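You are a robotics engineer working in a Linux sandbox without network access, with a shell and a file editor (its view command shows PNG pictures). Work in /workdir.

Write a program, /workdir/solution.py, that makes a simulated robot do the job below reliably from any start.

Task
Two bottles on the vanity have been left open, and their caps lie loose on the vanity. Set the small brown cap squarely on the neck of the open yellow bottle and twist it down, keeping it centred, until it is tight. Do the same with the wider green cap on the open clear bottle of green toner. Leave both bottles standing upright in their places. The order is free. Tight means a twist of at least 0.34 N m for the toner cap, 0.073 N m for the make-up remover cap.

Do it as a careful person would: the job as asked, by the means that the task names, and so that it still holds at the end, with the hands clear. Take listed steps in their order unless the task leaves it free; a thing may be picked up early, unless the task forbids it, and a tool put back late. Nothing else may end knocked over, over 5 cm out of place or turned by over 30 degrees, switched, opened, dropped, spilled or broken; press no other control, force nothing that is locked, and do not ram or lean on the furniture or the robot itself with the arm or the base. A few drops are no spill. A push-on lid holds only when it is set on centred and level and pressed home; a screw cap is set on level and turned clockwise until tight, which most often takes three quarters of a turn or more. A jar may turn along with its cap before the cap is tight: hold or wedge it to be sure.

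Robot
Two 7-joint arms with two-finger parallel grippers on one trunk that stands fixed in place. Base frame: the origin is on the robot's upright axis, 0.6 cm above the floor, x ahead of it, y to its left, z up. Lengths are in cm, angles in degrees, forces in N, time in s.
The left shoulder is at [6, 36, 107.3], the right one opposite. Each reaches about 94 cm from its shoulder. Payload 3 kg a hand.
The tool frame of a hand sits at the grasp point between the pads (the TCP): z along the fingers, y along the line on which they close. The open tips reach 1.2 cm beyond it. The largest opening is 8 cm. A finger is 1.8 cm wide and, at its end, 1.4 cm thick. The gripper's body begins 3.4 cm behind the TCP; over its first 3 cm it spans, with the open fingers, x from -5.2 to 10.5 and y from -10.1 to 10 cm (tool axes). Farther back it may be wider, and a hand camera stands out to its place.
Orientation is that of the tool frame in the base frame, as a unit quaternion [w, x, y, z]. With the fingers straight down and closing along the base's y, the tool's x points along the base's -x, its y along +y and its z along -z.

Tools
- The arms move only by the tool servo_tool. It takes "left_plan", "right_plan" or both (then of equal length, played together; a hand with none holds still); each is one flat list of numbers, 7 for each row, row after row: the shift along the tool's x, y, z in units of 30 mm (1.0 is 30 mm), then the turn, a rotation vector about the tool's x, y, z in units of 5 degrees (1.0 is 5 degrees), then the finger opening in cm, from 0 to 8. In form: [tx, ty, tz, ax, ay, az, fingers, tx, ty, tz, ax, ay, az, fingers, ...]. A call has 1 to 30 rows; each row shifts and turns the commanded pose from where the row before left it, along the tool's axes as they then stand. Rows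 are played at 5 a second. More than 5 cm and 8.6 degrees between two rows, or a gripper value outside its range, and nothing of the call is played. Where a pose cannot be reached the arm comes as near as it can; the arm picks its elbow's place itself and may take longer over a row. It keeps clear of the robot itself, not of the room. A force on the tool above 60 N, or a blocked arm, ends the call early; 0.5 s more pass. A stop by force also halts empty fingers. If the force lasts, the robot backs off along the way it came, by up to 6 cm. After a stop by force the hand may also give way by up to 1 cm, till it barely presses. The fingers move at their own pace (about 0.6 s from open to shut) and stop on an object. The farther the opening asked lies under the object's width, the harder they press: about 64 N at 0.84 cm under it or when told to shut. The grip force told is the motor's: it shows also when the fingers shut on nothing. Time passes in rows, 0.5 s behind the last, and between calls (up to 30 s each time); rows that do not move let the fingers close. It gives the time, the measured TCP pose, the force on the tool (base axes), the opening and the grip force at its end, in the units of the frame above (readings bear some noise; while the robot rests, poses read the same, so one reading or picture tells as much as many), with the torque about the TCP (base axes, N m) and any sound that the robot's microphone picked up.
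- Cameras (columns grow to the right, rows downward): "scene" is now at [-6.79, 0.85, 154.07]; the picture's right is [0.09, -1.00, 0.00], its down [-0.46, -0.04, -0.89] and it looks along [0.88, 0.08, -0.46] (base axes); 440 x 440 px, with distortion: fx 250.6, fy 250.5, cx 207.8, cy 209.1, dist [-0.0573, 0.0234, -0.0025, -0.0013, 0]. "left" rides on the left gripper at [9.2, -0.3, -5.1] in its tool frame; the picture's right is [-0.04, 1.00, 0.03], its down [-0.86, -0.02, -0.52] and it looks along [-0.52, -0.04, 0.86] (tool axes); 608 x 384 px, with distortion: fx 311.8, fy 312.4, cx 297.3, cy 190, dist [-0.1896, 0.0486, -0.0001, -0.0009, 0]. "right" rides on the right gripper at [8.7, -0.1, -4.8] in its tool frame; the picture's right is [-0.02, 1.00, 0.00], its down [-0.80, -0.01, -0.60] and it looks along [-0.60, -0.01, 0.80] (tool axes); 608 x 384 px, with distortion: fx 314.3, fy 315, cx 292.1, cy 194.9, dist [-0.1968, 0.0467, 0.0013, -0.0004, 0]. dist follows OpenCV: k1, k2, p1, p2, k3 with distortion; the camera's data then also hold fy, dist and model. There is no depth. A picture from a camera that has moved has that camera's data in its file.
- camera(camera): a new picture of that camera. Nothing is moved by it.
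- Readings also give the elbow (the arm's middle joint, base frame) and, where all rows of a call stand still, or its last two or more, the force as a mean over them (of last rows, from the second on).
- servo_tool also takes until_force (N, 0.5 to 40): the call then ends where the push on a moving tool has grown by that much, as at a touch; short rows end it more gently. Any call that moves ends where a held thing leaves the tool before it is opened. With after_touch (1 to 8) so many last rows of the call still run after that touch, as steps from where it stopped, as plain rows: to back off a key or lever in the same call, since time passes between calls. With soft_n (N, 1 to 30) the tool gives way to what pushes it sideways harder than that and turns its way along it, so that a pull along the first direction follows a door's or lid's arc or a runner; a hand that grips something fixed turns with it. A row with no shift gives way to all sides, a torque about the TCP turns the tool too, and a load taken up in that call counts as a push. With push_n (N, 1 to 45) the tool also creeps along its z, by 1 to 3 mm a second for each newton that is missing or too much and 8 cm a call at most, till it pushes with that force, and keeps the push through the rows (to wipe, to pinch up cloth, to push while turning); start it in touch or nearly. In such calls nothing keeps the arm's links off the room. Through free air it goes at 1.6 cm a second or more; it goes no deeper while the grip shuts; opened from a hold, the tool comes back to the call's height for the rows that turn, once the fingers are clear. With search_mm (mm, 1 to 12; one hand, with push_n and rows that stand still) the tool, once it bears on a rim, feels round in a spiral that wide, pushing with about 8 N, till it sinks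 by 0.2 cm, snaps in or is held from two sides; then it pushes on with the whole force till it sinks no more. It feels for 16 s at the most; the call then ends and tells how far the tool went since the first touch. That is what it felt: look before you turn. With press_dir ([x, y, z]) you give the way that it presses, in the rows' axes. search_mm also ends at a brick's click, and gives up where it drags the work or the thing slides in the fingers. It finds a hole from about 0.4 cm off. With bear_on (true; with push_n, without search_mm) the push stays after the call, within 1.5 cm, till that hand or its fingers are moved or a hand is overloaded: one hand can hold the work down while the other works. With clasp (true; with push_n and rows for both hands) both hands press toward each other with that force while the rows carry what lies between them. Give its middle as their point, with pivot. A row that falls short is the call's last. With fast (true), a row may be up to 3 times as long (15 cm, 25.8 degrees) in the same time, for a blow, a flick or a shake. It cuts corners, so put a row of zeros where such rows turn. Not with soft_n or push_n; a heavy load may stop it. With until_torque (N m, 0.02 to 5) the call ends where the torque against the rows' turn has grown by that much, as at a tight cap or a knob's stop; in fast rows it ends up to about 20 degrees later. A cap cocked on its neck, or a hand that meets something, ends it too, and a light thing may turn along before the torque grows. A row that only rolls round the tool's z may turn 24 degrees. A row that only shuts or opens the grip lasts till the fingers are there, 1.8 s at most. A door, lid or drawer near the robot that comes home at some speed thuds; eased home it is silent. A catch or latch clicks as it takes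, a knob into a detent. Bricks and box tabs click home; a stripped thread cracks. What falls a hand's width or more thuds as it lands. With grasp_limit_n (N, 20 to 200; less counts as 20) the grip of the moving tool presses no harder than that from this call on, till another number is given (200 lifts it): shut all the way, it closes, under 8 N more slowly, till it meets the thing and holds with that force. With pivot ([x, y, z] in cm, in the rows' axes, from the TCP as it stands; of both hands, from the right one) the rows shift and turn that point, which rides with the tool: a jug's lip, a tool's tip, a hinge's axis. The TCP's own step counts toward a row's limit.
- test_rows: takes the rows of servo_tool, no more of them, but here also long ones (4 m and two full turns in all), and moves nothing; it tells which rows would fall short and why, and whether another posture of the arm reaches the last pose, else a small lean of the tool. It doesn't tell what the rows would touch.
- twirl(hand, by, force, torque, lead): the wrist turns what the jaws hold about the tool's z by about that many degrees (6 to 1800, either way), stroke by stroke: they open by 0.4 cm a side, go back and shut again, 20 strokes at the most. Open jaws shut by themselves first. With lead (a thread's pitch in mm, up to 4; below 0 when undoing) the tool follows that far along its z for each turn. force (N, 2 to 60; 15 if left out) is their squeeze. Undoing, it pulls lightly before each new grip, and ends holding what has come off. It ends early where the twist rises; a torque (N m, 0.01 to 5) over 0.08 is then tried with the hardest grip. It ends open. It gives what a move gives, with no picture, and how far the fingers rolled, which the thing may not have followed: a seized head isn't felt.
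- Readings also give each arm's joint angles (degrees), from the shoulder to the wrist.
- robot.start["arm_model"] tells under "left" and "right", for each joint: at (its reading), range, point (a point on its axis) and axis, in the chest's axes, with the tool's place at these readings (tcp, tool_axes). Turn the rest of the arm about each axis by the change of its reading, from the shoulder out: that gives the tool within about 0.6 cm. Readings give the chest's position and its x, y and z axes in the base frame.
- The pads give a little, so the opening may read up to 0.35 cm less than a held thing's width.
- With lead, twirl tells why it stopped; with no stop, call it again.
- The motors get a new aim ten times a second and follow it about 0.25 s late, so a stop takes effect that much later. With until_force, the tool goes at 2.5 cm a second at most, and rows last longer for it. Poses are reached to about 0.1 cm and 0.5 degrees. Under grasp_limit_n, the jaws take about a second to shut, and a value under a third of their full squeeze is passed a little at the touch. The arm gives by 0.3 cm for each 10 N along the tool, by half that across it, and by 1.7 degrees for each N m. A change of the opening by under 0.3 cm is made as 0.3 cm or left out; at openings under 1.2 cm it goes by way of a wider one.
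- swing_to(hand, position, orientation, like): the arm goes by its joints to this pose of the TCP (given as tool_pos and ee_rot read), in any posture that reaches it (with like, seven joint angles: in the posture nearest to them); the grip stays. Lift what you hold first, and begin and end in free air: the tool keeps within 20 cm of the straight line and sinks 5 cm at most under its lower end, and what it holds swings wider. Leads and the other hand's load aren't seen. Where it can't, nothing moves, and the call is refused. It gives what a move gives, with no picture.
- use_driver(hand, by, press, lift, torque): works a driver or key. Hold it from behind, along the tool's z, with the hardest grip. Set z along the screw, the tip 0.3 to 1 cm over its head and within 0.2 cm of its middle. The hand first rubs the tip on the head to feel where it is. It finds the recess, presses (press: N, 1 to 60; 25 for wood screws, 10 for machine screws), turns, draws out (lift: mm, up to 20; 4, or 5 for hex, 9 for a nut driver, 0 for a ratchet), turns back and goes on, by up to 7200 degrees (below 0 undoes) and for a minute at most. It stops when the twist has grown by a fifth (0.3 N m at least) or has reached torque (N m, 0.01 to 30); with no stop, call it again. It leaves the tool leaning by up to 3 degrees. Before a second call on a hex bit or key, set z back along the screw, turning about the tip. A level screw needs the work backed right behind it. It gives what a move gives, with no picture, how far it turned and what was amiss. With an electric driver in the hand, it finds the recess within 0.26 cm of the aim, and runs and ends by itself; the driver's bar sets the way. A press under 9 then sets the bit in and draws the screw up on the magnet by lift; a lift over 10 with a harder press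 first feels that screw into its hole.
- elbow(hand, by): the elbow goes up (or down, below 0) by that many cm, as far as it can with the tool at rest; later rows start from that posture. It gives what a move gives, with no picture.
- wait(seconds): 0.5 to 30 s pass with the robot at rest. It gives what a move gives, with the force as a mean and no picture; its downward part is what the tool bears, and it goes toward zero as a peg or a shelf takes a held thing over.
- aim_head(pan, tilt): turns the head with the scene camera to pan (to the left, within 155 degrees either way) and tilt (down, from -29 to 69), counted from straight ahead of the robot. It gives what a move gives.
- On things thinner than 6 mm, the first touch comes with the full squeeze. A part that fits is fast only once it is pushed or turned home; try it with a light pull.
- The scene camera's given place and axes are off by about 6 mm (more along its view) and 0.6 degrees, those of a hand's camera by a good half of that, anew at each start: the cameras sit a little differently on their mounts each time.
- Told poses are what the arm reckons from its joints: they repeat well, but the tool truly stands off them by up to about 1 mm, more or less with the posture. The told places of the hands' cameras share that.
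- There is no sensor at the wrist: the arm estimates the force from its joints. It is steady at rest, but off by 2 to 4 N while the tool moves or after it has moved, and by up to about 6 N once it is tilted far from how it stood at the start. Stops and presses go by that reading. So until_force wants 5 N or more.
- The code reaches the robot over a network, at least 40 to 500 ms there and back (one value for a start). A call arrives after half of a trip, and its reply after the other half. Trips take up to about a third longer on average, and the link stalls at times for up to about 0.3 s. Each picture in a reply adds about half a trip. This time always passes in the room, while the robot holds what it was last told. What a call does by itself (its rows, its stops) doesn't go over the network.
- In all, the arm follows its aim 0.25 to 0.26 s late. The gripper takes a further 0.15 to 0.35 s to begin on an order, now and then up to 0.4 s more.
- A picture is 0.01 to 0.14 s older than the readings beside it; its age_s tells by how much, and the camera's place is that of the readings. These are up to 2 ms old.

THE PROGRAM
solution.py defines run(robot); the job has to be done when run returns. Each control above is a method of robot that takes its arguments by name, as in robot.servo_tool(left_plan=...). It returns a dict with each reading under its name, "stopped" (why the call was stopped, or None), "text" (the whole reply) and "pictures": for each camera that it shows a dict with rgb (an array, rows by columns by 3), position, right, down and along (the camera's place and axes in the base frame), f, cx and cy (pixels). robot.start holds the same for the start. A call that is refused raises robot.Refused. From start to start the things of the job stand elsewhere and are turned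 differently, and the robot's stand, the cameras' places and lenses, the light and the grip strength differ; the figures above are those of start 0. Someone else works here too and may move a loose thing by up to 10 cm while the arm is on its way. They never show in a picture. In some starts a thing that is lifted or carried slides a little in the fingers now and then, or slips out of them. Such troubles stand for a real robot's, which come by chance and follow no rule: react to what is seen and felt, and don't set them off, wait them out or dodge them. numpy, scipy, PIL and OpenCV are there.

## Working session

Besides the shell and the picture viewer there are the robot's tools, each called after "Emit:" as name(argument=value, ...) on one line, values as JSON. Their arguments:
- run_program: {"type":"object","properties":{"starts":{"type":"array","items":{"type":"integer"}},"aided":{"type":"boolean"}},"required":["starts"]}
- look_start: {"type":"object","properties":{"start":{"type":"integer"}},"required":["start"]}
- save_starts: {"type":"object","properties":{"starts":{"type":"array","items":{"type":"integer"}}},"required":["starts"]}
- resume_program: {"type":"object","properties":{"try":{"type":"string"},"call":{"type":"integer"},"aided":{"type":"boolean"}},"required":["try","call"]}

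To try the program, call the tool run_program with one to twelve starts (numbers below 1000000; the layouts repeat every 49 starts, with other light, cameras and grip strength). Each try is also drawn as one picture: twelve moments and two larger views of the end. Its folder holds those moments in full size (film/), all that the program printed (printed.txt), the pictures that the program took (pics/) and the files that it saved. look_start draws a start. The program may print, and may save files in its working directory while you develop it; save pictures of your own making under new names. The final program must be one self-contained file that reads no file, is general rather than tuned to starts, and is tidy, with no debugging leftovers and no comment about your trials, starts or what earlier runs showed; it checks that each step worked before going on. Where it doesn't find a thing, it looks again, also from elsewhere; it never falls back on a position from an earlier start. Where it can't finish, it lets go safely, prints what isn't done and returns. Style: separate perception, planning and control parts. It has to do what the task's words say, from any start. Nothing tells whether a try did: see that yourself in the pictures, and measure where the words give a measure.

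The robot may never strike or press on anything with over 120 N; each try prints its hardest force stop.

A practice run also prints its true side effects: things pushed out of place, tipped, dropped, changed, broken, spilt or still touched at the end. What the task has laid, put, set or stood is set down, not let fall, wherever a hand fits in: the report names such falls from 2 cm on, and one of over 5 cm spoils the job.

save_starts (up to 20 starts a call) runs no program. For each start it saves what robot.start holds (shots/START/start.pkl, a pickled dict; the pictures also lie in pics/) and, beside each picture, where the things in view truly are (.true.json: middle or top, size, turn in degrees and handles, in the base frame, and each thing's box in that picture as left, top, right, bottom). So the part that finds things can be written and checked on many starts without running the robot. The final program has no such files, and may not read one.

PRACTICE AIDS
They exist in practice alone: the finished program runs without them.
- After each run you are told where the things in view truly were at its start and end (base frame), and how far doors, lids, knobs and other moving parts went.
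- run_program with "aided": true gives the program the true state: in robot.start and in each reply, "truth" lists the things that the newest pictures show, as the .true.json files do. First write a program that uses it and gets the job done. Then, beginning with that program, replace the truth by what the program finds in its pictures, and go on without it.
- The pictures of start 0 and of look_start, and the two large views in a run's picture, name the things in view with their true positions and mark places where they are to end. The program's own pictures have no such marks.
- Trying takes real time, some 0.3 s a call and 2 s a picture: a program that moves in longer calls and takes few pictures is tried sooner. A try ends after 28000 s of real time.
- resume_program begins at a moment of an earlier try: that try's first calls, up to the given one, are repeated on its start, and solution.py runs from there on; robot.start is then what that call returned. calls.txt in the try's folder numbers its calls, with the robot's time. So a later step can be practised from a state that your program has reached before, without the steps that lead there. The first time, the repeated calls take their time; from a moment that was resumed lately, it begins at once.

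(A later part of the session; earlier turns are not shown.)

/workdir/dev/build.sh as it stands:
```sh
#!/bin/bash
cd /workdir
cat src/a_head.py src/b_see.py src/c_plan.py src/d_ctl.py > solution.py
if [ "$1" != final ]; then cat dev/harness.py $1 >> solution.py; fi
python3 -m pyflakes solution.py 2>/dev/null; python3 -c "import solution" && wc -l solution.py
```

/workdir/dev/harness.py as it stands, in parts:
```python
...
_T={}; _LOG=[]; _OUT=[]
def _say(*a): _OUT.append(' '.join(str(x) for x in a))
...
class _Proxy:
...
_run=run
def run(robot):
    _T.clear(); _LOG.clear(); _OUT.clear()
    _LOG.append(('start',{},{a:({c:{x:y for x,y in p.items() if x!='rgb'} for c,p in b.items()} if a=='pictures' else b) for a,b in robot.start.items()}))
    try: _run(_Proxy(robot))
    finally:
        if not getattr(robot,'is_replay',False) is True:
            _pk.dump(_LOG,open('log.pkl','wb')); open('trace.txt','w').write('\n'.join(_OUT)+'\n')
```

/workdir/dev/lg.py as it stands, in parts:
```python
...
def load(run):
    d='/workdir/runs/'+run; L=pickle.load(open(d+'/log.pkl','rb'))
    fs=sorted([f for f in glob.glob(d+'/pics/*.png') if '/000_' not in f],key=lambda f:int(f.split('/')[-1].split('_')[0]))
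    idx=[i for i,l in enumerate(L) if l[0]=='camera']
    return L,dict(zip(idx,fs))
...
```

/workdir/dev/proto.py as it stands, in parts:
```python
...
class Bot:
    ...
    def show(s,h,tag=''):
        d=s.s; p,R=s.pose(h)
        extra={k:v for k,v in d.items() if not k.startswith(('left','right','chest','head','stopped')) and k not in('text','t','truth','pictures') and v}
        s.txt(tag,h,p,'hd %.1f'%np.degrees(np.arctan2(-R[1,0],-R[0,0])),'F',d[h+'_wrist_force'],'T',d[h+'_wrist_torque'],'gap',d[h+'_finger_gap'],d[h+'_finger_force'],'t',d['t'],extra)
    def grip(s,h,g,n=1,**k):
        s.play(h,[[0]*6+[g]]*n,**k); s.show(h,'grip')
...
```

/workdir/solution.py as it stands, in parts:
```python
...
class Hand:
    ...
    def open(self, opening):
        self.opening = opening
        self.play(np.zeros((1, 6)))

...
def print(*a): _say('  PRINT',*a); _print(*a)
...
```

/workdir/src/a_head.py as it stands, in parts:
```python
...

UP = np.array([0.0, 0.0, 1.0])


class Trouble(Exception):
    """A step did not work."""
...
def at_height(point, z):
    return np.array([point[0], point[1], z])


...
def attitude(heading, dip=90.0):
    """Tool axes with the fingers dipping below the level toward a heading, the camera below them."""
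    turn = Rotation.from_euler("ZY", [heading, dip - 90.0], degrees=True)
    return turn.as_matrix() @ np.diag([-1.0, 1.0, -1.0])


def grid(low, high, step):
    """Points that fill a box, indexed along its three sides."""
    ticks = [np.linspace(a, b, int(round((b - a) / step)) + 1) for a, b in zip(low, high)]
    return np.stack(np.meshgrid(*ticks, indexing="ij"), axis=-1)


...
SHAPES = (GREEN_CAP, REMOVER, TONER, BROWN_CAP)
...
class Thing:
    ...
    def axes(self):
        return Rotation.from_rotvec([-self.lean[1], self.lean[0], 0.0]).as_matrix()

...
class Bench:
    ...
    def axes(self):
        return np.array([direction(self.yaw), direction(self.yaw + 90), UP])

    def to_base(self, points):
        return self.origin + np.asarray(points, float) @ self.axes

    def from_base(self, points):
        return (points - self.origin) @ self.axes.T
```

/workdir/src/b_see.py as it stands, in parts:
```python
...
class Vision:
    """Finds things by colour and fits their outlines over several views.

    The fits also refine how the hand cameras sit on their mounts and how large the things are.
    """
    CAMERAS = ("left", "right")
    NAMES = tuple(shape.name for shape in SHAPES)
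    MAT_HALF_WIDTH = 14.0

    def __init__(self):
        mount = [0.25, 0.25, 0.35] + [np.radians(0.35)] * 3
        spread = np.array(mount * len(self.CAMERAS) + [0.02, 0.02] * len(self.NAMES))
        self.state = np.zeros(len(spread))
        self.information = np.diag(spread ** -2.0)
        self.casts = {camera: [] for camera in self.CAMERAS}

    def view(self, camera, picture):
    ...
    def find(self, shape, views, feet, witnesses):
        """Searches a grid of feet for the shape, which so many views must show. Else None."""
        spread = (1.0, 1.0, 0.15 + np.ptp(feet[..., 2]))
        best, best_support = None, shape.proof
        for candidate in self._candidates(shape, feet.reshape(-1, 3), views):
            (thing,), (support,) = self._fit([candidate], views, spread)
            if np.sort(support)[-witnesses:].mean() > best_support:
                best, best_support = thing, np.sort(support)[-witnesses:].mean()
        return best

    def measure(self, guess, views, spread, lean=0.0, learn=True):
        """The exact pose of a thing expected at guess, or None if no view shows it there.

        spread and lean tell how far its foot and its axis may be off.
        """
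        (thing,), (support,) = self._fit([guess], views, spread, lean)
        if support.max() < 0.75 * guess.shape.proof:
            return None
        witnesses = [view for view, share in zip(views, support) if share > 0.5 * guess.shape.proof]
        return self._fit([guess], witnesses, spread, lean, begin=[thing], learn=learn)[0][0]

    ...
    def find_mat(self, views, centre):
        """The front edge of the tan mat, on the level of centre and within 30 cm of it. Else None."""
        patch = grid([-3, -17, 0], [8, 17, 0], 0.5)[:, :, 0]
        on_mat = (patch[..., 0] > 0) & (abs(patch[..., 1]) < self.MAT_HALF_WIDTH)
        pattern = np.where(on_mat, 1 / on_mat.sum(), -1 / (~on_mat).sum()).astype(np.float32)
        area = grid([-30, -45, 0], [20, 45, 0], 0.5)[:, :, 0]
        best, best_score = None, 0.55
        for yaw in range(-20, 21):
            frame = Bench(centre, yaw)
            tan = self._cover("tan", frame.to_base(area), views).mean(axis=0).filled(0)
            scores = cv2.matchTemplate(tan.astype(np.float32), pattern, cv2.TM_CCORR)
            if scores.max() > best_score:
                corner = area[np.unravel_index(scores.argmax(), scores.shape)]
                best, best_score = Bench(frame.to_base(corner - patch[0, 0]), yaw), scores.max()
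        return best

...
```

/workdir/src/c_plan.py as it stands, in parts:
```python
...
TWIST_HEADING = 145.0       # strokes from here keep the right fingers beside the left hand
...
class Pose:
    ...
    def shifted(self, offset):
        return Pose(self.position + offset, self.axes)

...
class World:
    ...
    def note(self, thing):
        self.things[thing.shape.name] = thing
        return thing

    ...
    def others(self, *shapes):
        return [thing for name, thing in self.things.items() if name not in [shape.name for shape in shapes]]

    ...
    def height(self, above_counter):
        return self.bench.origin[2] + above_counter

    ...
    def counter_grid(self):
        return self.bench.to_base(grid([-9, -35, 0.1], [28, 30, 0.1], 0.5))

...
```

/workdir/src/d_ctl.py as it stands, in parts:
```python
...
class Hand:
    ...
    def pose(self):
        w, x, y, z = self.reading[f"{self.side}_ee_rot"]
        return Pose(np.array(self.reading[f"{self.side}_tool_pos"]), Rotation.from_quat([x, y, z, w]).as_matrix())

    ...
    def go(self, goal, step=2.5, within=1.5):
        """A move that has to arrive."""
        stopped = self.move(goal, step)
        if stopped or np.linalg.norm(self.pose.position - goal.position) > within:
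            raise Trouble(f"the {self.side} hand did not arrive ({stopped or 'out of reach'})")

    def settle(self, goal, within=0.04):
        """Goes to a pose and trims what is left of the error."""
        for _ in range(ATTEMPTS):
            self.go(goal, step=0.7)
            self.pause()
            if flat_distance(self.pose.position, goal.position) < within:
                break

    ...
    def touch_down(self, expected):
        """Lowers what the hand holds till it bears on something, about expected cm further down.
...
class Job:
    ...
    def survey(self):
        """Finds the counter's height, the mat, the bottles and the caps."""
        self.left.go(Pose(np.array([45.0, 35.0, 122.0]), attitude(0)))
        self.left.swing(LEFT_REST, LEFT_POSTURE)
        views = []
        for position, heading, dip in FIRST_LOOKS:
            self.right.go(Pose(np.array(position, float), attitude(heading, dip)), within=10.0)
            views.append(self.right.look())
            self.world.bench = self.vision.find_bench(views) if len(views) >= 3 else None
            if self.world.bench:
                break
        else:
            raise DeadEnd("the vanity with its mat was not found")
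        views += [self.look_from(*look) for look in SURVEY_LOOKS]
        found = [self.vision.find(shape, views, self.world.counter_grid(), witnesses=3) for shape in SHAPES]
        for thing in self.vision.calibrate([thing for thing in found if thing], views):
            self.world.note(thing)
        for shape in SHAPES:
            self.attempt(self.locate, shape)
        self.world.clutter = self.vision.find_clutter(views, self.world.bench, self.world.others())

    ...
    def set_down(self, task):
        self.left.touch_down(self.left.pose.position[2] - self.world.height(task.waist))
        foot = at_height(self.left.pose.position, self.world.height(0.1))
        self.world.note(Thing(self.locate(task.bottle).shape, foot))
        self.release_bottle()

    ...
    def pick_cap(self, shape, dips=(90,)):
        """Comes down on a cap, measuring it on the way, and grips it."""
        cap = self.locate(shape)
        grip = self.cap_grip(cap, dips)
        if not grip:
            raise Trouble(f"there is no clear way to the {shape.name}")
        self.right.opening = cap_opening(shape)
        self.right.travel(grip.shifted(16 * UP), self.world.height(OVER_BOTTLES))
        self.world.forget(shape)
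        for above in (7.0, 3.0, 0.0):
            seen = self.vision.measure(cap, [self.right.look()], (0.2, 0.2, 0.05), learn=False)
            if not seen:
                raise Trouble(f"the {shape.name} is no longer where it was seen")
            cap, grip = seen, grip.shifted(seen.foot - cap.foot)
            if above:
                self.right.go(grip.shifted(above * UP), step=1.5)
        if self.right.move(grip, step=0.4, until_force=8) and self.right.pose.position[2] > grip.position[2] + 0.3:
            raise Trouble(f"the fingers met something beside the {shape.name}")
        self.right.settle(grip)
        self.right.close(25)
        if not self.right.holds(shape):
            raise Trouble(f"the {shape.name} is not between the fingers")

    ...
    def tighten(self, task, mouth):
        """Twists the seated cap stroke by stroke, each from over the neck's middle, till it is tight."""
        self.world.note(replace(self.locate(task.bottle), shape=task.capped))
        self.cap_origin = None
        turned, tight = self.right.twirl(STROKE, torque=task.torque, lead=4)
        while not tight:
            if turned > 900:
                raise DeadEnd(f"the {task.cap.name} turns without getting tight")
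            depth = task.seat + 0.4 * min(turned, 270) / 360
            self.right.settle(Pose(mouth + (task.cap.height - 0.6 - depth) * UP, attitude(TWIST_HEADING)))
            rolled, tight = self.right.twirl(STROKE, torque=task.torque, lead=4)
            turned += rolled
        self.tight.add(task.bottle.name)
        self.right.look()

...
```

Emit:
run_program(starts=[0,26,14], aided=true)

```text
start 0: the program ran to its end; ended at 577 s after 419 calls; force stops 0; side effects: none; picture: runs/014_start0/film.png
truly, at the start (base frame, cm): make-up remover bottle middle [81.6, 1.4, 93.3], turned -164.0 degrees; toner bottle middle [70.9, 5.5, 94.1], turned -44.0 degrees; make-up remover cap middle [61.3, -15.5, 86.9], turned -92.0 degrees; lipstick cap middle [90.8, -14.9, 117.2], turned -122.0 degrees; mascara middle [91.3, -17.0, 118.0], turned -92.0 degrees; lipstick middle [90.8, -14.9, 115.5], turned -122.0 degrees; lipstick cap middle [91.4, -12.9, 117.2], turned -122.0 degrees; lipstick cap middle [91.1, -10.7, 117.2], turned -122.0 degrees; toner cap middle [56.1, -4.4, 86.9], turned -88.0 degrees; lipstick middle [91.4, -12.9, 115.5], turned -122.0 degrees; lipstick middle [91.1, -10.7, 115.5], turned -122.0 degrees; eye cream tube middle [91.3, -6.9, 116.8], turned -104.0 degrees; eye pencil middle [67.6, -10.7, 86.1], turned -10.0 degrees; lash serum cap middle [94.7, -15.1, 124.2], turned -122.0 degrees; tweezers arm middle [65.4, -6.3, 86.1], turned to -0.0 degrees (shut 0.0, open 5.0); tweezers middle [65.2, -5.9, 86.1], turned -156.0 degrees
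truly, at the end (base frame, cm): make-up remover bottle middle [81.8, 1.3, 93.3], turned -164.0 degrees; toner bottle middle [70.9, 5.3, 94.1], turned -48.0 degrees; toner cap middle [70.9, 5.3, 101.3], turned 44.0 degrees; tail comb middle [73.1, -18.3, 85.9], turned 177.0 degrees
truly, parts that move: tweezers arm turns from 0 (shut) to 5 (open) degrees: -0 at the start, -0 to -0 on the way, -0 at the end; tweezers arm turns from 0 (shut) to 5 (open) degrees: -0 at the start, -0 to -0 on the way, -0 at the end; tweezers arm turns from 0 (shut) to 5 (open) degrees: -0 at the start, -0 to -0 on the way, -0 at the end; blush compact lid turns from 0 (shut) to 125 (open) degrees: -0 at the start, -0 to -0 on the way, -0 at the end; organiser wide upper drawer slides from 0 (shut) to 102 (open) mm: 0.1 at the start, 0.1 to 0.1 on the way, 0.1 at the end; eyeshadow quad lid turns from 0 (shut) to 125 (open) degrees: -0 at the start, -0 to -0 on the way, -0 at the end; powder compact lid turns from 0 (shut) to 125 (open) degrees: -0 at the start, -0 to -0 on the way, -0 at the end; right sink stopper slides from 0 (shut) to 14 (open) mm: 14 at the start, 14 to 14 on the way, 14 at the end
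Both caps are tight and both bottles are back.

start 26: the program ran to its end; ended at 643 s after 425 calls; force stops 0; side effects: none; picture: runs/014_start26/film.png
truly, at the start (base frame, cm): make-up remover bottle middle [83.3, 19.5, 93.0], turned -159.0 degrees; toner bottle middle [75.9, 17.3, 93.8], turned 146.0 degrees; make-up remover cap middle [69.7, -3.4, 86.6], turned -84.0 degrees; emery board middle [95.3, 15.9, 116.0], turned 97.0 degrees; toner cap middle [63.0, 6.9, 86.6], turned -81.0 degrees
truly, at the end (base frame, cm): make-up remover bottle middle [83.3, 19.4, 93.0], turned -159.0 degrees; toner bottle middle [75.8, 17.4, 93.8], turned 143.0 degrees; toner cap middle [75.8, 17.4, 101.0], turned -31.0 degrees; make-up remover cap middle [83.3, 19.4, 100.4], turned 54.0 degrees; tweezers middle [73.0, 10.2, 85.8], turned -150.0 degrees; tweezers arm middle [73.2, 9.8, 85.8], turned to -0.0 degrees (shut 0.0, open 5.0); tail comb middle [81.9, -4.6, 85.6], turned -175.0 degrees; emery board middle [95.3, 15.9, 116.0], turned 97.0 degrees; eye pencil middle [75.5, 2.2, 85.8], turned -2.0 degrees
truly, parts that move: tweezers arm turns from 0 (shut) to 5 (open) degrees: -0 at the start, -0 to -0 on the way, -0 at the end; tweezers arm turns from 0 (shut) to 5 (open) degrees: -0 at the start, -0 to -0 on the way, -0 at the end; tweezers arm turns from 0 (shut) to 5 (open) degrees: -0 at the start, -0 to -0 on the way, -0 at the end; blush compact lid turns from 0 (shut) to 125 (open) degrees: -0 at the start, -0 to -0 on the way, -0 at the end; organiser small upper drawer slides from 0 (shut) to 109 (open) mm: 0.1 at the start, 0.1 to 0.1 on the way, 0.1 at the end; blush compact lid turns from 0 (shut) to 125 (open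) degrees: -0 at the start, -0 to -0 on the way, -0 at the end; blush compact lid turns from 0 (shut) to 125 (open) degrees: -0 at the start, -0 to -0 on the way, -0 at the end; organiser wide upper drawer slides from 0 (shut) to 109 (open) mm: 0.1 at the start, 0.1 to 0.1 on the way, 0.1 at the end
Both caps are tight and both bottles are back.

start 14: the program ran to its end; ended at 858 s after 642 calls; force stops 0; side effects: none; picture: runs/014_start14/film.png
truly, at the start (base frame, cm): make-up remover bottle middle [84.3, 17.6, 93.0], turned 74.0 degrees; toner bottle middle [72.1, 18.2, 93.8], turned 10.0 degrees; make-up remover cap middle [65.3, -2.1, 86.6], turned -85.0 degrees; lipstick cap middle [94.0, 1.7, 119.2], turned -115.0 degrees; mascara middle [94.8, -0.3, 120.0], turned -85.0 degrees; lipstick cap middle [94.3, 3.9, 119.2], turned -115.0 degrees; lipstick cap middle [93.8, 6.0, 119.2], turned -115.0 degrees; lipstick middle [93.8, 6.0, 117.5], turned -115.0 degrees; toner cap middle [58.9, 6.0, 86.7], turned -89.0 degrees; eye pencil middle [71.5, 3.4, 85.9], turned -3.0 degrees; false lashes box middle [93.9, 3.8, 105.1], turned -85.0 degrees; eye cream tube middle [93.5, 10.0, 118.8], turned -97.0 degrees; lip gloss middle [97.1, 0.4, 109.9], turned 5.0 degrees; lash serum bottle middle [98.0, 2.0, 119.9], turned -115.0 degrees; mascara middle [96.9, 2.7, 109.9], turned 5.0 degrees; tweezers arm middle [68.8, 7.5, 85.9], turned to -0.0 degrees (shut 0.0, open 5.0)
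truly, at the end (base frame, cm): make-up remover bottle middle [84.5, 17.5, 93.0], turned 74.0 degrees; toner bottle middle [72.1, 18.3, 93.8], turned 15.0 degrees; toner cap middle [72.1, 18.3, 101.1], turned 46.0 degrees; emery board middle [91.3, 16.5, 116.5], turned 96.0 degrees; tweezers middle [69.2, 11.3, 85.9], turned -151.0 degrees; tweezers arm middle [69.5, 10.9, 85.9], turned to -0.0 degrees (shut 0.0, open 5.0); make-up remover cap middle [66.3, 1.0, 86.6], turned -89.0 degrees; tweezers middle [68.6, 7.9, 85.9], turned -149.0 degrees; tweezers arm middle [68.8, 7.5, 85.9], turned to -0.0 degrees (shut 0.0, open 5.0); blush compact lid middle [93.0, 15.3, 106.1], turned to -0.0 degrees (shut 0.0, open 125.0); mascara middle [95.4, 18.4, 109.9], turned 5.0 degrees; blush compact middle [93.1, 15.3, 105.4], turned -89.0 degrees; lip gloss middle [93.9, 12.6, 119.3], turned -85.0 degrees; blush compact lid middle [93.0, 15.3, 104.7], turned to -0.0 degrees (shut 0.0, open 125.0); lip gloss middle [96.2, 17.2, 119.3], turned -85.0 degrees; blush compact middle [93.1, 15.3, 103.9], turned -85.0 degrees
truly, parts that move: tweezers arm turns from 0 (shut) to 5 (open) degrees: -0 at the start, -0 to -0 on the way, -0 at the end; tweezers arm turns from 0 (shut) to 5 (open) degrees: -0 at the start, -0 to -0 on the way, -0 at the end; tweezers arm turns from 0 (shut) to 5 (open) degrees: -0 at the start, -0 to -0 on the way, -0 at the end; blush compact lid turns from 0 (shut) to 125 (open) degrees: -0 at the start, -0 to -0 on the way, -0 at the end; organiser small upper drawer slides from 0 (shut) to 110 (open) mm: 0.1 at the start, 0.1 to 0.1 on the way, 0.1 at the end; blush compact lid turns from 0 (shut) to 125 (open) degrees: -0 at the start, -0 to -0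 on the way, -0 at the end; blush compact lid turns from 0 (shut) to 125 (open) degrees: -0 at the start, -0 to -0 on the way, -0 at the end; organiser wide upper drawer slides from 0 (shut) to 110 (open) mm: 0.1 at the start, 0.1 to 0.1 on the way, 0.1 at the end
close bottle: the right hand did not arrive (stopped in row 1 (right hand): the held thing left the tool; the commanded pose is now the measured one)
close bottle: the brown cap is no longer where it was seen
close bottle: the brown cap is no longer where it was seen
close bottle: the brown cap is no longer where it was seen
close bottle: the brown cap is no longer where it was seen
Not done: the brown cap is not tight on the yellow bottle
```

```bash
cd /workdir; grep -n "measure_mouth" runs/014_start0/trace.txt | head -1; awk '/measure_mouth/{f=1} f&&/rest_right/{f=0} f' runs/014_start0/trace.txt | cut -c1-170 | sed 's/close_bottle\///'
```

```text
72:98 122.7 close_bottle/measure_mouth R [ 56.04   5.21 110.12] F [-0.7 -2.1 -0.5] g 5.38   
98 122.7 measure_mouth R [ 56.04   5.21 110.12] F [-0.7 -2.1 -0.5] g 5.38   
99 123.4 measure_mouth R [ 56.09   5.13 109.12] F [-0.6 -1.3 -0.8] g 5.38   
102 126.9 measure_mouth R [ 56.08   5.08 107.51] F [ 1.3 -1.  -0.6] g 5.38   
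105 130.4 measure_mouth R [ 56.16   5.22 106.61] F [ 0.5 -1.  -1.6] g 5.38   
     SEE measure toner bottle [56.11  5.26 85.32] tilt 0.2 err [ 0.04  0.06 -0.08] sup [0.84 0.91 0.89]
108 132.9 pick_cap R [ 56.18   5.23 110.12] F [ 0.7 -0.5 -2.6] g 5.38   
109 134.9 pick_cap R [ 55.64  -5.76 110.12] F [ 0.4  0.1 -0.8] g 5.38   
110 136.5 pick_cap R [ 55.59  -5.7  102.81] F [ 0.4 -0.6 -0.1] g 5.38   
     SEE measure green cap [55.68 -5.71 85.16] tilt 0.0 err [-0.02  0.09 -0.24] sup [0.89]
113 139.4 pick_cap R [55.69 -5.68 93.83] F [-0.1 -1.4 -0.1] g 5.38   
     SEE measure green cap [55.69 -5.76 85.23] tilt 0.0 err [-0.01  0.04 -0.17] sup [0.95]
116 141.8 pick_cap R [55.6  -5.74 89.93] F [-0.1 -1.1  0.6] g 5.38   
     SEE measure green cap [55.69 -5.81 85.3 ] tilt 0.0 err [-0.01 -0.01 -0.1 ] sup [0.97]
119 145.2 pick_cap R [55.78 -5.85 86.94] F [ 0.2 -0.1 -0.5] g 5.38 {'until_force': 8}  
120 145.9 pick_cap R [55.7  -5.85 87.02] F [ 0.5 -0.2 -0.8] g 5.38   
122 147.7 pick_cap R [55.67 -5.75 86.99] F [-0.1 -0.9 -0.8] g 5.38   
124 149.6 pick_cap R [55.73 -5.81 87.01] F [ 0.5 -1.1 -0.8] g 5.38   
126 152.4 pick_cap R [55.72 -5.82 86.99] F [ 0.1 -1.2 -0.9] g 3.96 {'grasp_limit_n': 25}  
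127 153.9 raise_cap R [55.67 -5.85 90.53] F [-0.5 -1.  -1.4] g 3.96   
128 155.9 raise_cap R [64.18 -9.21 90.45] F [-1.1  0.  -1.6] g 3.96   
129 158.7 raise_cap R [ 64.14  -9.28 106.65] F [ 0.6  0.1 -1.8] g 3.96   
130 160.6 raise_cap R [ 56.25   5.32 106.55] F [-0.3 -1.5 -1.5] g 3.96   
131 161.4 raise_cap R [ 56.12   5.27 105.96] F [-0.1 -1.6 -1.1] g 3.96   
     TRUE toner cap [56.1, 5.3, 105.9] -44.0 0
     RIM -0.1 true offset [-0.02  0.03  0.15]
134 163.7 seat_cap R [ 56.18   5.29 104.15] F [ 0.  -2.1 -0.5] g 3.96   
136 169.9 seat_cap R [ 56.16   5.26 101.44] F [-0.4 -0.4  0. ] g 3.96 {'until_force': 6}  STOP the force on the tool changed by as much as was asked; the c
137 171.4 seat_cap R [ 56.16   5.29 101.44] F [-2.2 -2.1  6.2] g 3.96 {'push_n': 6}  
     TRUE toner cap [56.1, 5.3, 101.4] -44.0 0
     RIM -0.08 true offset [-0.06  0.01  0.16]
140 178.6 tighten R [ 56.14   5.26 101.07] F [ 0.4 -0.8 -1.1] g 6.05 {'by': 60.0} {'fingers rolled': 60.0, 'strokes': 1} 
141 181.0 tighten R [ 56.15   5.27 101.99] F [ 0.3 -1.7 -1.6] g 6.05   
143 189.6 tighten R [ 56.15   5.2  101.93] F [-1.5 -0.7 -3.1] g 6.05 {'by': 60.0} {'fingers rolled': 60.0, 'strokes': 1} 
144 191.9 tighten R [ 56.15   5.32 102.04] F [ 0.5 -1.7 -1.4] g 6.05   
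146 193.8 tighten R [ 56.26   5.31 101.95] F [ 0.2 -1.2 -1.2] g 6.05   
148 195.6 tighten R [ 56.12   5.25 102.02] F [ 0.2 -0.7 -1.9] g 6.05   
150 197.4 tighten R [ 56.21   5.27 102.02] F [ 0.1 -0.7 -1.2] g 6.05   
152 206.0 tighten R [ 56.15   5.21 101.98] F [-1.  -0.3 -0.9] g 6.07 {'by': 60.0} {'fingers rolled': 60.0, 'strokes': 1} 
153 208.3 tighten R [ 56.18   5.34 101.99] F [ 0.5 -0.2 -1.8] g 6.07   
155 210.1 tighten R [ 56.21   5.24 101.87] F [ 0.6 -0.7 -1.9] g 6.07   
157 211.9 tighten R [ 56.2    5.24 101.99] F [ 0.3 -1.2 -1.8] g 6.07   
159 220.6 tighten R [ 56.14   5.28 101.94] F [-0.1 -1.5 -0.8] g 6.02 {'by': 60.0} {'fingers rolled': 60.0, 'strokes': 1} 
160 222.9 tighten R [ 56.19   5.29 101.85] F [ 0.1 -1.1 -1.8] g 6.02   
162 239.6 tighten R [ 56.17   5.32 101.82] F [ 0.6 -1.  -1.6] g 6.05 {'by': 60.0} {'fingers rolled': 37.0, 'strokes': 2} STOP the twist at the wrist rose to 
     TRUE toner bottle [56.1, 5.4, 93.8] -49.0 0
     TRUE toner cap [56.1, 5.4, 101.1] 44.0 0
262 353.2 measure_mouth R [ 55.94   5.01 110.14] F [-1.2 -1.9 -1.2] g 4.06   
263 354.2 measure_mouth R [ 55.89   5.   107.48] F [ 0.2 -0.7 -2.8] g 4.06   
266 357.7 measure_mouth R [ 55.92   5.08 105.98] F [-0.2 -2.1 -0.9] g 4.06   
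269 361.2 measure_mouth R [ 55.99   4.98 104.97] F [-1.5 -1.8 -2.2] g 4.06   
     SEE measure yellow bottle [56.    4.98 85.33] tilt 0.5 err [-0.    0.01 -0.07] sup [0.52 0.8  0.56]
272 364.0 pick_cap R [ 55.98   4.94 110.06] F [-0.9 -1.  -1.5] g 4.06   
273 366.3 pick_cap R [ 61.25 -15.43 110.05] F [-0.1 -0.5 -2.7] g 4.06   
274 367.9 pick_cap R [ 61.31 -15.47 103.26] F [ 0.7 -0.9  0. ] g 4.06   
     SEE measure brown cap [ 61.38 -15.5   85.62] tilt 0.0 err [ 0.08 -0.   -0.08] sup [0.77]
277 370.9 pick_cap R [ 61.32 -15.43  94.28] F [ 1.3 -0.2  0.5] g 4.06   
     SEE measure brown cap [ 61.37 -15.53  85.63] tilt 0.0 err [ 0.07 -0.03 -0.07] sup [0.88]
280 373.2 pick_cap R [ 61.43 -15.47  90.33] F [-1.2 -0.9 -0.3] g 4.06   
     SEE measure brown cap [ 61.35 -15.54  85.62] tilt 0.0 err [ 0.05 -0.04 -0.08] sup [0.55]
283 376.6 pick_cap R [ 61.36 -15.53  87.31] F [ 0.4 -1.3 -0.1] g 4.06 {'until_force': 8}  
284 377.4 pick_cap R [ 61.37 -15.54  87.28] F [ 0.3 -1.1 -0.2] g 4.06   
286 380.1 pick_cap R [ 61.37 -15.55  87.28] F [ 0.3 -1.1 -0.2] g 2.47 {'grasp_limit_n': 25}  
287 381.7 raise_cap R [ 61.33 -15.53  90.8 ] F [ 1.1 -0.3 -2.9] g 2.47   
288 383.3 raise_cap R [64.16 -9.31 90.79] F [ 0.4 -2.7 -2.1] g 2.47   
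289 386.0 raise_cap R [ 64.23  -9.2  106.66] F [ 1.3 -0.7 -2. ] g 2.47   
290 388.0 raise_cap R [ 55.97   4.82 106.5 ] F [ 0.1 -1.6 -1.4] g 2.47   
291 389.0 raise_cap R [ 55.92   4.93 104.29] F [-0.2 -0.7 -0.3] g 2.47   
     TRUE make-up remover cap [55.9, 5.0, 103.9] -47.0 0
     RIM -0.0 true offset [-0.03  0.09  0.09]
294 391.3 seat_cap R [ 56.02   4.83 102.63] F [-0.2 -0.7 -1. ] g 2.47   
296 395.5 seat_cap R [ 56.04   4.84 101.2 ] F [ 0.  -0.1  1.1] g 2.47 {'until_force': 6}  STOP the force on the tool changed by as much as was asked; the c
297 397.1 seat_cap R [ 56.05   4.85 101.2 ] F [-0.8 -1.2  4.9] g 2.47 {'push_n': 6}  
     TRUE make-up remover cap [56.0, 4.9, 100.8] -46.0 0
     RIM -0.03 true offset [-0.05  0.05  0.11]
300 404.3 tighten R [ 56.03   4.85 100.92] F [ 0.  -1.9 -1.3] g 3.89 {'by': 60.0} {'fingers rolled': 60.0, 'strokes': 1} 
301 406.8 tighten R [ 56.03   4.8  101.08] F [ 0.4 -0.8 -1.7] g 3.89   
303 408.6 tighten R [ 55.98   4.88 101.1 ] F [ 0.6 -1.1 -2.3] g 3.89   
305 416.9 tighten R [ 56.01   4.87 101.06] F [ 0.3 -0.6 -1.7] g 3.89 {'by': 60.0} {'fingers rolled': 60.0, 'strokes': 1} 
306 419.2 tighten R [ 56.01   4.87 101.05] F [ 1.  -1.9 -2.4] g 3.89   
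308 427.6 tighten R [ 55.97   4.91 101.  ] F [ 0.5 -1.5 -2.1] g 3.89 {'by': 60.0} {'fingers rolled': 60.0, 'strokes': 1} 
309 429.9 tighten R [ 56.     4.78 101.02] F [-0.1 -0.4 -3.5] g 3.89   
311 431.7 tighten R [ 55.99   4.87 100.96] F [-0.3 -0.3 -2.9] g 3.89   
313 440.0 tighten R [ 55.98   4.86 100.9 ] F [ 0.4 -1.2 -1.9] g 3.89 {'by': 60.0} {'fingers rolled': 60.0, 'strokes': 1} 
314 442.4 tighten R [ 56.02   4.89 100.94] F [-0.5 -0.4 -0.7] g 3.89   
316 444.2 tighten R [ 56.     4.91 100.93] F [-0.7 -0.6 -0.8] g 3.89   
318 446.0 tighten R [ 55.98   4.78 100.95] F [-0.5 -0.7  0. ] g 3.89   
320 447.8 tighten R [ 55.98   4.78 100.93] F [-0.1 -0.1  0.2] g 3.89   
322 463.6 tighten R [ 55.98   4.9  100.86] F [-0.5 -0.4 -1.6] g 3.89 {'by': 60.0} {'fingers rolled': 37.0, 'strokes': 2} STOP the twist at the wrist rose to 
     TRUE make-up remover cap [56.0, 4.9, 100.5] 45.0 0
```

```bash
cd /workdir; grep -n -E "PRINT|SLIDE|RIM" runs/014_start14/trace.txt | cut -c1-120; n=$(grep -n PRINT runs/014_start14/trace.txt | head -1 | cut -d: -f1); sed -n "$((n-14)),$((n+32))p" runs/014_start14/trace.txt | cut -c1-160
```

```text
55:     SLIDE 1.0
125:     RIM 0.02 true offset [ 0.02 -0.06 -0.01]
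130:     RIM -0.05 true offset [-0.05 -0.04  0.04]
275:  PRINT close bottle: the right hand did not arrive (stopped in row 1 (right hand): the held thing left the tool; th
295:  PRINT close bottle: the brown cap is no longer where it was seen
313:  PRINT close bottle: the brown cap is no longer where it was seen
331:  PRINT close bottle: the brown cap is no longer where it was seen
349:  PRINT close bottle: the brown cap is no longer where it was seen
408:     SLIDE 0.2
412:     SLIDE 0.30000000000000004
416:     SLIDE 0.2
425:  PRINT Not done: the brown cap is not tight on the yellow bottle
414 558.2 close_bottle/pick_cap R [ 58.32  13.78 110.02] F [-0.9  0.8  1. ] g 3.93   
415 560.2 close_bottle/pick_cap R [ 65.46  -2.18 110.18] F [-1.5 -0.1  2.4] g 3.93   
416 561.9 close_bottle/pick_cap R [ 65.36  -2.11 103.12] F [-0.5  0.7  2.2] g 3.93   
     SEE measure brown cap [65.34 -2.13 85.45] tilt 0.0 err [ 0.04 -0.03  0.05] sup [0.73]
419 565.6 close_bottle/pick_cap R [65.36 -2.17 94.09] F [-1.2  1.1  2. ] g 3.93   
     SEE measure brown cap [65.33 -2.15 85.44] tilt 0.0 err [ 0.03 -0.05  0.04] sup [0.8]
422 568.4 close_bottle/pick_cap R [65.29 -2.07 90.1 ] F [-0.8  0.8  2.2] g 3.93   
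     SEE measure brown cap [65.35 -2.23 85.44] tilt 0.0 err [ 0.05 -0.13  0.04] sup [0.52]
425 572.2 close_bottle/pick_cap R [65.35 -2.3  87.15] F [-0.1  1.6  2.2] g 3.93 {'until_force': 8}  
426 573.1 close_bottle/pick_cap R [65.35 -2.21 87.11] F [-0.3  1.4  1.9] g 3.93   
428 576.0 close_bottle/pick_cap R [65.39 -2.19 87.16] F [-0.6  1.   4.9] g 2.48 {'grasp_limit_n': 25}  
429 577.7 close_bottle/raise_cap R [65.35 -2.2  90.57] F [-0.8  1.   0. ] g 2.48   
430 579.0 close_bottle/raise_cap R [66.61  0.99 90.66] F [-1.8  0.6  0.5] g 2.51   
431 579.6 close_bottle/raise_cap R [66.61  0.99 91.03] F [-2.2 -0.2  0.9] g 1.16   STOP the held thing left the tool; the commanded pose is now the 
  PRINT close bottle: the right hand did not arrive (stopped in row 1 (right hand): the held thing left the tool; the commanded pose is now the measured one)
433 582.1 close_bottle/put_cap_down R [66.6   0.98 91.02] F [-2.  -0.2  0.8] g 3.89   
434 585.4 locate/look_from R [ 66.5    0.98 110.13] F [0.2 1.6 1.2] g 3.89   
435 587.3 locate/look_from R [ 62.     0.82 112.02] F [-2.1 -0.3  2.3] g 3.89   
     TRUE make-up remover cap [66.3, 1.0, 86.6] -89.0 0
438 591.3 locate/look_from R [ 62.56   4.91 112.04] F [-1.6 -0.1  1.7] g 3.89   
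     SEE find brown cap [66.38  1.03 85.33] tilt 0.0 err [ 0.08  0.03 -0.07] sup 
441 594.7 close_bottle/measure_mouth R [ 58.42  13.79 110.04] F [-1.7  1.7  2.7] g 3.89   
442 595.8 close_bottle/measure_mouth R [ 58.38  13.83 107.45] F [-1.9  1.7  1.9] g 3.89   
445 599.8 close_bottle/measure_mouth R [ 58.33  13.77 105.9 ] F [-0.1  2.1  2. ] g 3.89   
448 603.8 close_bottle/measure_mouth R [ 58.32  13.71 104.94] F [-1.1  1.   1.4] g 3.89   
     SEE measure yellow bottle [58.43 13.82 85.11] tilt 0.4 err [ 0.02 -0.03 -0.09] sup [0.59 0.64 0.47]
451 607.0 close_bottle/pick_cap R [ 58.37  13.74 110.07] F [-0.7  1.   1.3] g 3.89   
452 609.1 close_bottle/pick_cap R [ 66.4    1.1  110.15] F [-1.1  1.9  2.5] g 3.89   
453 610.8 close_bottle/pick_cap R [ 66.36   1.   102.95] F [-0.7 -0.5  0.6] g 3.89   
     SEE measure brown cap [66.34  1.05 85.34] tilt 0.0 err [ 0.04  0.05 -0.06] sup [0.7]
456 614.2 close_bottle/pick_cap R [66.33  0.99 93.99] F [-1.3  2.5  2.2] g 3.89   
     SEE measure brown cap [66.3   1.06 85.35] tilt 0.0 err [-0.    0.06 -0.05] sup [0.86]
459 617.0 close_bottle/pick_cap R [66.37  1.07 90.13] F [-0.5  1.3  1.9] g 3.89   
     SEE measure None brown cap [[0.42]]
  PRINT close bottle: the brown cap is no longer where it was seen
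463 623.1 locate/look_from R [ 66.31   0.99 109.93] F [-0.4 -0.1  2. ] g 3.89   
464 625.0 locate/look_from R [ 61.87   0.95 112.16] F [0.1 1.7 0.9] g 3.89   
467 629.3 locate/look_from R [ 62.63   4.89 111.97] F [-0.3  0.2  2. ] g 3.89   
     SEE find brown cap [66.34  1.03 85.41] tilt 0.0 err [0.04 0.03 0.01] sup 
470 632.8 close_bottle/measure_mouth R [ 58.4   13.78 110.16] F [-1.7 -0.6  2. ] g 3.89   
471 633.9 close_bottle/measure_mouth R [ 58.39  13.76 107.4 ] F [-1.4  1.   1.1] g 3.89   
474 637.8 close_bottle/measure_mouth R [ 58.41  13.71 105.96] F [-1.1  0.9  2. ] g 3.89   
477 641.9 close_bottle/measure_mouth R [ 58.38  13.78 104.84] F [-0.6  1.4  1.8] g 3.89   
     SEE measure yellow bottle [58.43 13.82 85.12] tilt 0.4 err [ 0.02 -0.03 -0.08] sup [0.62 0.62 0.5 ]
480 645.1 close_bottle/pick_cap R [ 58.32  13.79 110.12] F [-0.2  0.8  1.2] g 3.89   
481 647.2 close_bottle/pick_cap R [ 66.32   1.02 110.1 ] F [-0.7  0.9  1.6] g 3.89   
482 649.0 close_bottle/pick_cap R [ 66.34   1.07 103.08] F [0.2 1.4 1.4] g 3.89   
```

```bash
cd /workdir; for d in runs/014_* runs/012_start14 runs/011_start1[47] runs/011_start2[23]; do echo $d $(ls $d/pics/*.png | wc -l) $(stat -c %y $d/solution.py $d/calls.txt $d/film.png $d/trace.txt| cut -c12-19) pics $(stat -c %y $(ls $d/pics/*.png | sed -n '1p;$p') | cut -c12-19); done; ls runs/014_start0/film; head -5 runs/014_start0/calls.txt; python3 - <<'E'
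import pickle,collections
L=pickle.load(open('/workdir/runs/014_start0/log.pkl','rb'))
print(collections.Counter(l[0] for l in L))
t=0;acc=collections.Counter()
for k,kw,r in L:
    if 't' in r: acc[k]+=r['t']-t; t=r['t']
print(acc)
print([ (k,list(r.get('pictures',{}))) for k,kw,r in L[:8]])
E
```

```text
runs/014_start0 104 03:45:15 00:00:00 00:00:00 04:12:29 pics 00:00:00 00:00:00
runs/014_start14 181 03:44:34 00:00:00 00:00:00 04:27:55 pics 00:00:00 00:00:00
runs/014_start26 103 03:44:50 00:00:00 00:00:00 04:14:58 pics 00:00:00 00:00:00
runs/012_start14 117 02:39:39 00:00:00 00:00:00 03:14:12 pics 00:00:00 00:00:00
runs/011_start14 48 01:56:03 00:00:00 00:00:00 02:19:57 pics 00:00:00 00:00:00
runs/011_start17 48 01:54:29 00:00:00 00:00:00 02:16:15 pics 00:00:00 00:00:00
runs/011_start22 48 01:54:29 00:00:00 00:00:00 02:14:47 pics 00:00:00 00:00:00
runs/011_start23 48 01:57:06 00:00:00 00:00:00 02:19:58 pics 00:00:00 00:00:00
00_0s.png
01_22s.png
02_48s.png
03_84s.png
04_106s.png
05_131s.png
06_165s.png
07_221s.png
08_282s.png
09_388s.png
10_489s.png
11_577s.png
1 1.6 s servo_tool
2 5.2 s swing_to
3 7.6 s servo_tool
4 8.6 s wait
5 8.7 s camera
Counter({'servo_tool': 172, 'wait': 135, 'camera': 101, 'twirl': 10, 'start': 1, 'swing_to': 1})
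Counter({'servo_tool': 336.7999999999999, 'wait': 149.00000000000017, 'twirl': 87.19999999999996, 'swing_to': 3.6, 'start': 0.0})
[('start', ['scene', 'right', 'left']), ('servo_tool', []), ('swing_to', []), ('servo_tool', []), ('wait', []), ('camera', ['right']), ('servo_tool', []), ('wait', [])]
```

View /workdir/runs/014_start26/film.png

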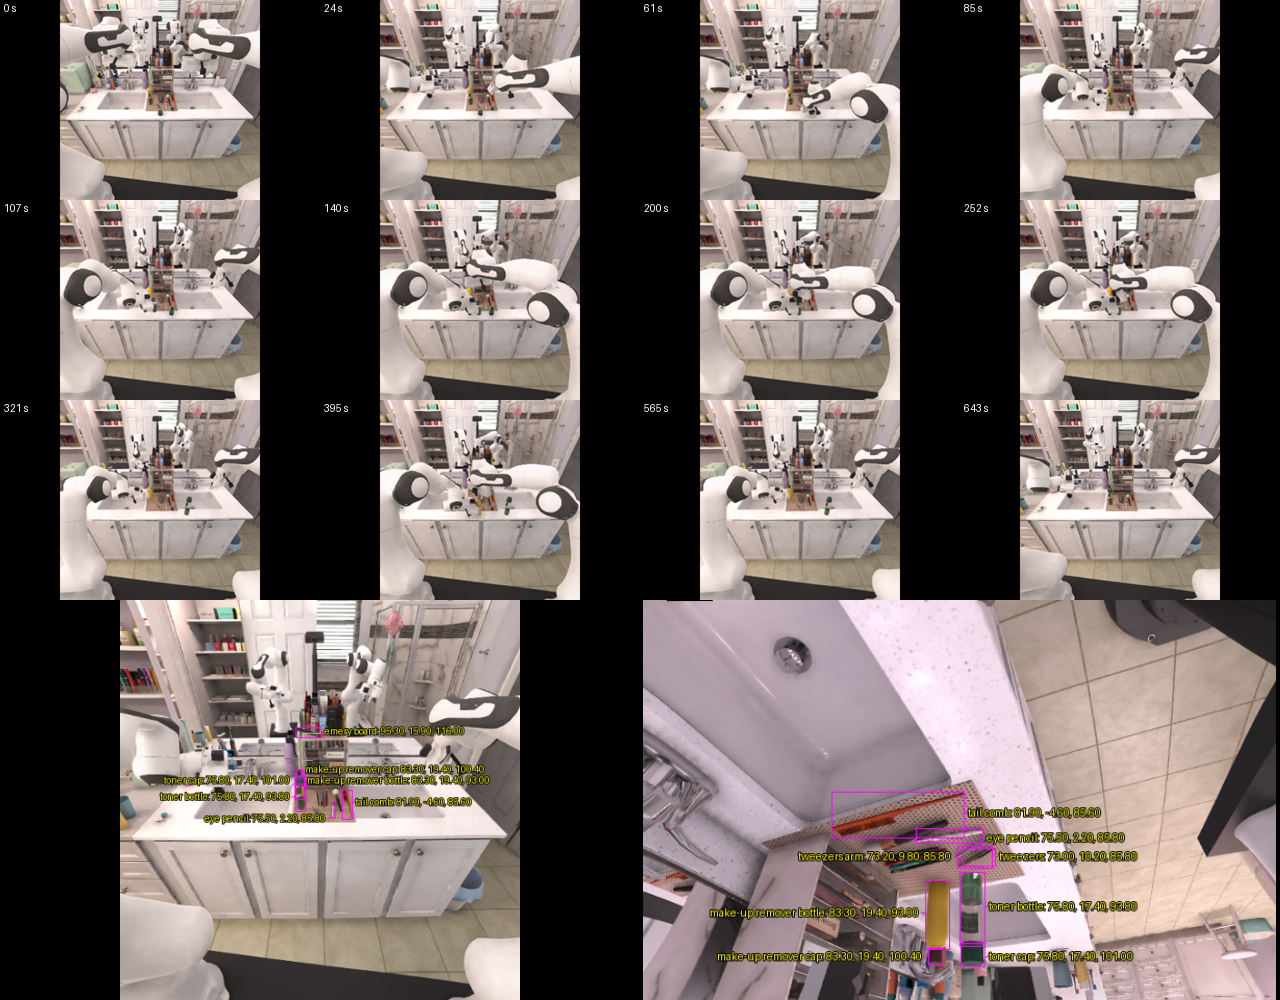

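```bash
cd /workdir; python3 - <<'E'
def sub(f,*pairs):
    s=open(f).read()
    for a,b in zip(pairs[::2],pairs[1::2]):
        assert s.count(a)==1,(f,s.count(a),a)
        s=s.replace(a,b)
    open(f,'w').write(s)
open('dev/ed.py','w').write('''def sub(f,*pairs):
    f='/workdir/'+f; s=open(f).read()
    for a,b in zip(pairs[::2],pairs[1::2]):
        assert s.count(a)==1,(f,s.count(a),a)
        s=s.replace(a,b)
    open(f,'w').write(s)
def between(f,a,b,new):
    f='/workdir/'+f; s=open(f).read(); i=s.index(a); j=s.index(b,i); open(f,'w').write(s[:i]+new+s[j:])
''')
sub('src/b_see.py','support.max() < 0.75 * guess.shape.proof','support.max() < 0.65 * guess.shape.proof')
sub('src/a_head.py','''    def from_base(self, points):
        return (points - self.origin) @ self.axes.T
''','''    def from_base(self, points):
        return (points - self.origin) @ self.axes.T

    def surface(self, points):
        """The points of the counter or the mat that lie under the given ones."""
        local = self.from_base(points)
        local[..., 2] = MAT_THICKNESS * ((local[..., 0] > 0) & (abs(local[..., 1]) < MAT_HALF_WIDTH))
        return self.to_base(local)

    def levelled(self, things):
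        """The same frame at the height that things standing on it show."""
        rises = [thing.foot[2] - self.surface(thing.foot)[2] for thing in things]
        return replace(self, origin=self.origin + np.median(rises or [0.0]) * UP)
''','''UP = np.array([0.0, 0.0, 1.0])
''','''UP = np.array([0.0, 0.0, 1.0])
MAT_HALF_WIDTH = 14.0
MAT_THICKNESS = 0.25
''')
s=open('src/b_see.py').read().replace('    MAT_HALF_WIDTH = 14.0\n','').replace('self.MAT_HALF','MAT_HALF'); open('src/b_see.py','w').write(s)
sub('src/c_plan.py','self.bench.to_base(grid([-9, -35, 0.1], [28, 30, 0.1], 0.5))','self.bench.surface(self.bench.to_base(grid([-9, -35, 0], [28, 30, 0], 0.5)))')
sub('src/b_see.py','spread = (1.0, 1.0, 0.15 + np.ptp(feet[..., 2]))','spread = (1.0, 1.0, 0.1 + np.ptp(feet[0, 0, :, 2]))')
sub('src/d_ctl.py','''            self.world.note(thing)
        for shape in SHAPES:''','''            self.world.note(thing)
        self.world.bench = self.world.bench.levelled(self.world.others())
        for shape in SHAPES:''',
'for above in (7.0, 3.0, 0.0):','for above in (7.0, 2.5):',
'''            if above:
                self.right.go(grip.shifted(above * UP), step=1.5)
''','''            self.right.go(grip.shifted(above * UP), step=1.5)
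''',
'''        self.left.touch_down(self.left.pose.position[2] - self.world.height(task.waist))
        foot = at_height(self.left.pose.position, self.world.height(0.1))
''','''        foot = self.world.bench.surface(self.left.pose.position)
        self.left.touch_down(self.left.pose.position[2] - foot[2] - task.waist)
''',
'def settle(self, goal, within=0.04)','def settle(self, goal, within=0.05)',
'''attitude(TWIST_HEADING)))
            rolled''','''attitude(TWIST_HEADING)), within=0.08)
            rolled''')
sub('dev/harness.py',"    _T.clear(); _LOG.clear()","    import os; _say('FS',os.getcwd(),os.path.exists('/workdir/runs/014_start0/log.pkl')); fs=_OUT[-1]\n    _T.clear(); _LOG.clear()","    try: _run(_Proxy(robot))","    _say(fs)\n    try: _run(_Proxy(robot))")
E
dev/build.sh; cat > dev/sum.py <<'E'
import sys,glob,re,numpy as np
for d in sorted(glob.glob('/workdir/runs/'+sys.argv[1]+'_start*'),key=lambda d:int(d.split('start')[-1])):
    try: L=open(d+'/trace.txt').read().split('\n')
    except Exception: print(d,'no trace'); continue
    E={};S={};ev=[];rims=[];roll=[];acc=0;last=''
    for l in L:
        if re.match(r'\d+ ',l): last=' '.join(l.split()[:3])
        m=re.search(r'SEE measure (\w+) \w+ \[.*err \[(.*?)\] sup \[(.*?)\]',l)
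        if m:
            e=np.array(m[2].split(),float); E.setdefault(m[1],[]).append(np.hypot(*e[:2])); S.setdefault(m[1],[]).append(max(map(float,m[3].split())))
        if 'SEE measure None' in l: ev.append(last.split()[0]+' None '+' '.join(l.split()[3:]))
        m=re.search(r'SLIDE (\S+)',l)
        if m and float(m[1])>.45: ev.append(last.split()[0]+' slide %.1f'%float(m[1]))
        m=re.search(r'RIM (\S+) true offset \[(.*?)\]',l)
        if m: rims.append(m[1]+'/%.2f'%np.hypot(*np.array(m[2].split(),float)[:2]))
        m=re.search(r"'fingers rolled': ([-\d.]+)",l)
        if m:
            acc+=float(m[1])
            if 'STOP' in l: roll.append(acc); acc=0
        if 'search_mm' in l or 'heard' in l or ('STOP' in l and 'twist' not in l and 'as much as was asked' not in l): ev.append(last+l[l.find(' g '):][:70])
        m=re.search(r' F \[(.*?)\]',l)
        if m and np.linalg.norm(np.array(m[1].split(),float))>11: ev.append(last+' F['+m[1]+']')
    print(d.split('/')[-1],last.split()[:2],'shift' if any('shift_cap' in l for l in L) else '',' '.join('%s e%.2f s%.2f'%(k[0],max(E[k]),min(S[k])) for k in E),'rim',*rims,'roll',roll)
    for e in ev[:12]: print('      ',e)
E
python3 dev/sum.py 014
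```

```text
1301 solution.py
014_start0 ['419', '576.6'] shift g e0.16 s0.70 t e0.18 s0.77 y e0.12 s0.70 b e0.08 s0.55 rim -0.1/0.04 -0.08/0.06 -0.0/0.09 -0.03/0.07 roll [277.0, 277.0]
       401 slide 0.5
       404 slide 0.6
       407 slide 0.6
014_start14 ['642', '857.7'] shift g e0.14 s0.83 t e0.13 s0.64 y e0.12 s0.62 b e0.14 s0.52 rim 0.02/0.06 -0.05/0.06 roll [271.0]
       68 slide 1.0
       431 579.6 close_bottle/raise_cap g 1.16   STOP the held thing left the tool; the commanded pose is now
       459 None brown cap [[0.42]]
       488 None brown cap [[0.41]]
       517 None brown cap [[0.42]]
       546 None brown cap [[0.38]]
014_start26 ['425', '643.3'] shift g e0.07 s0.73 t e0.32 s0.69 y e0.13 s0.80 b e0.08 s0.50 rim 0.02/0.03 0.05/0.04 -0.0/0.03 0.1/0.03 roll [312.0, 308.0]
```

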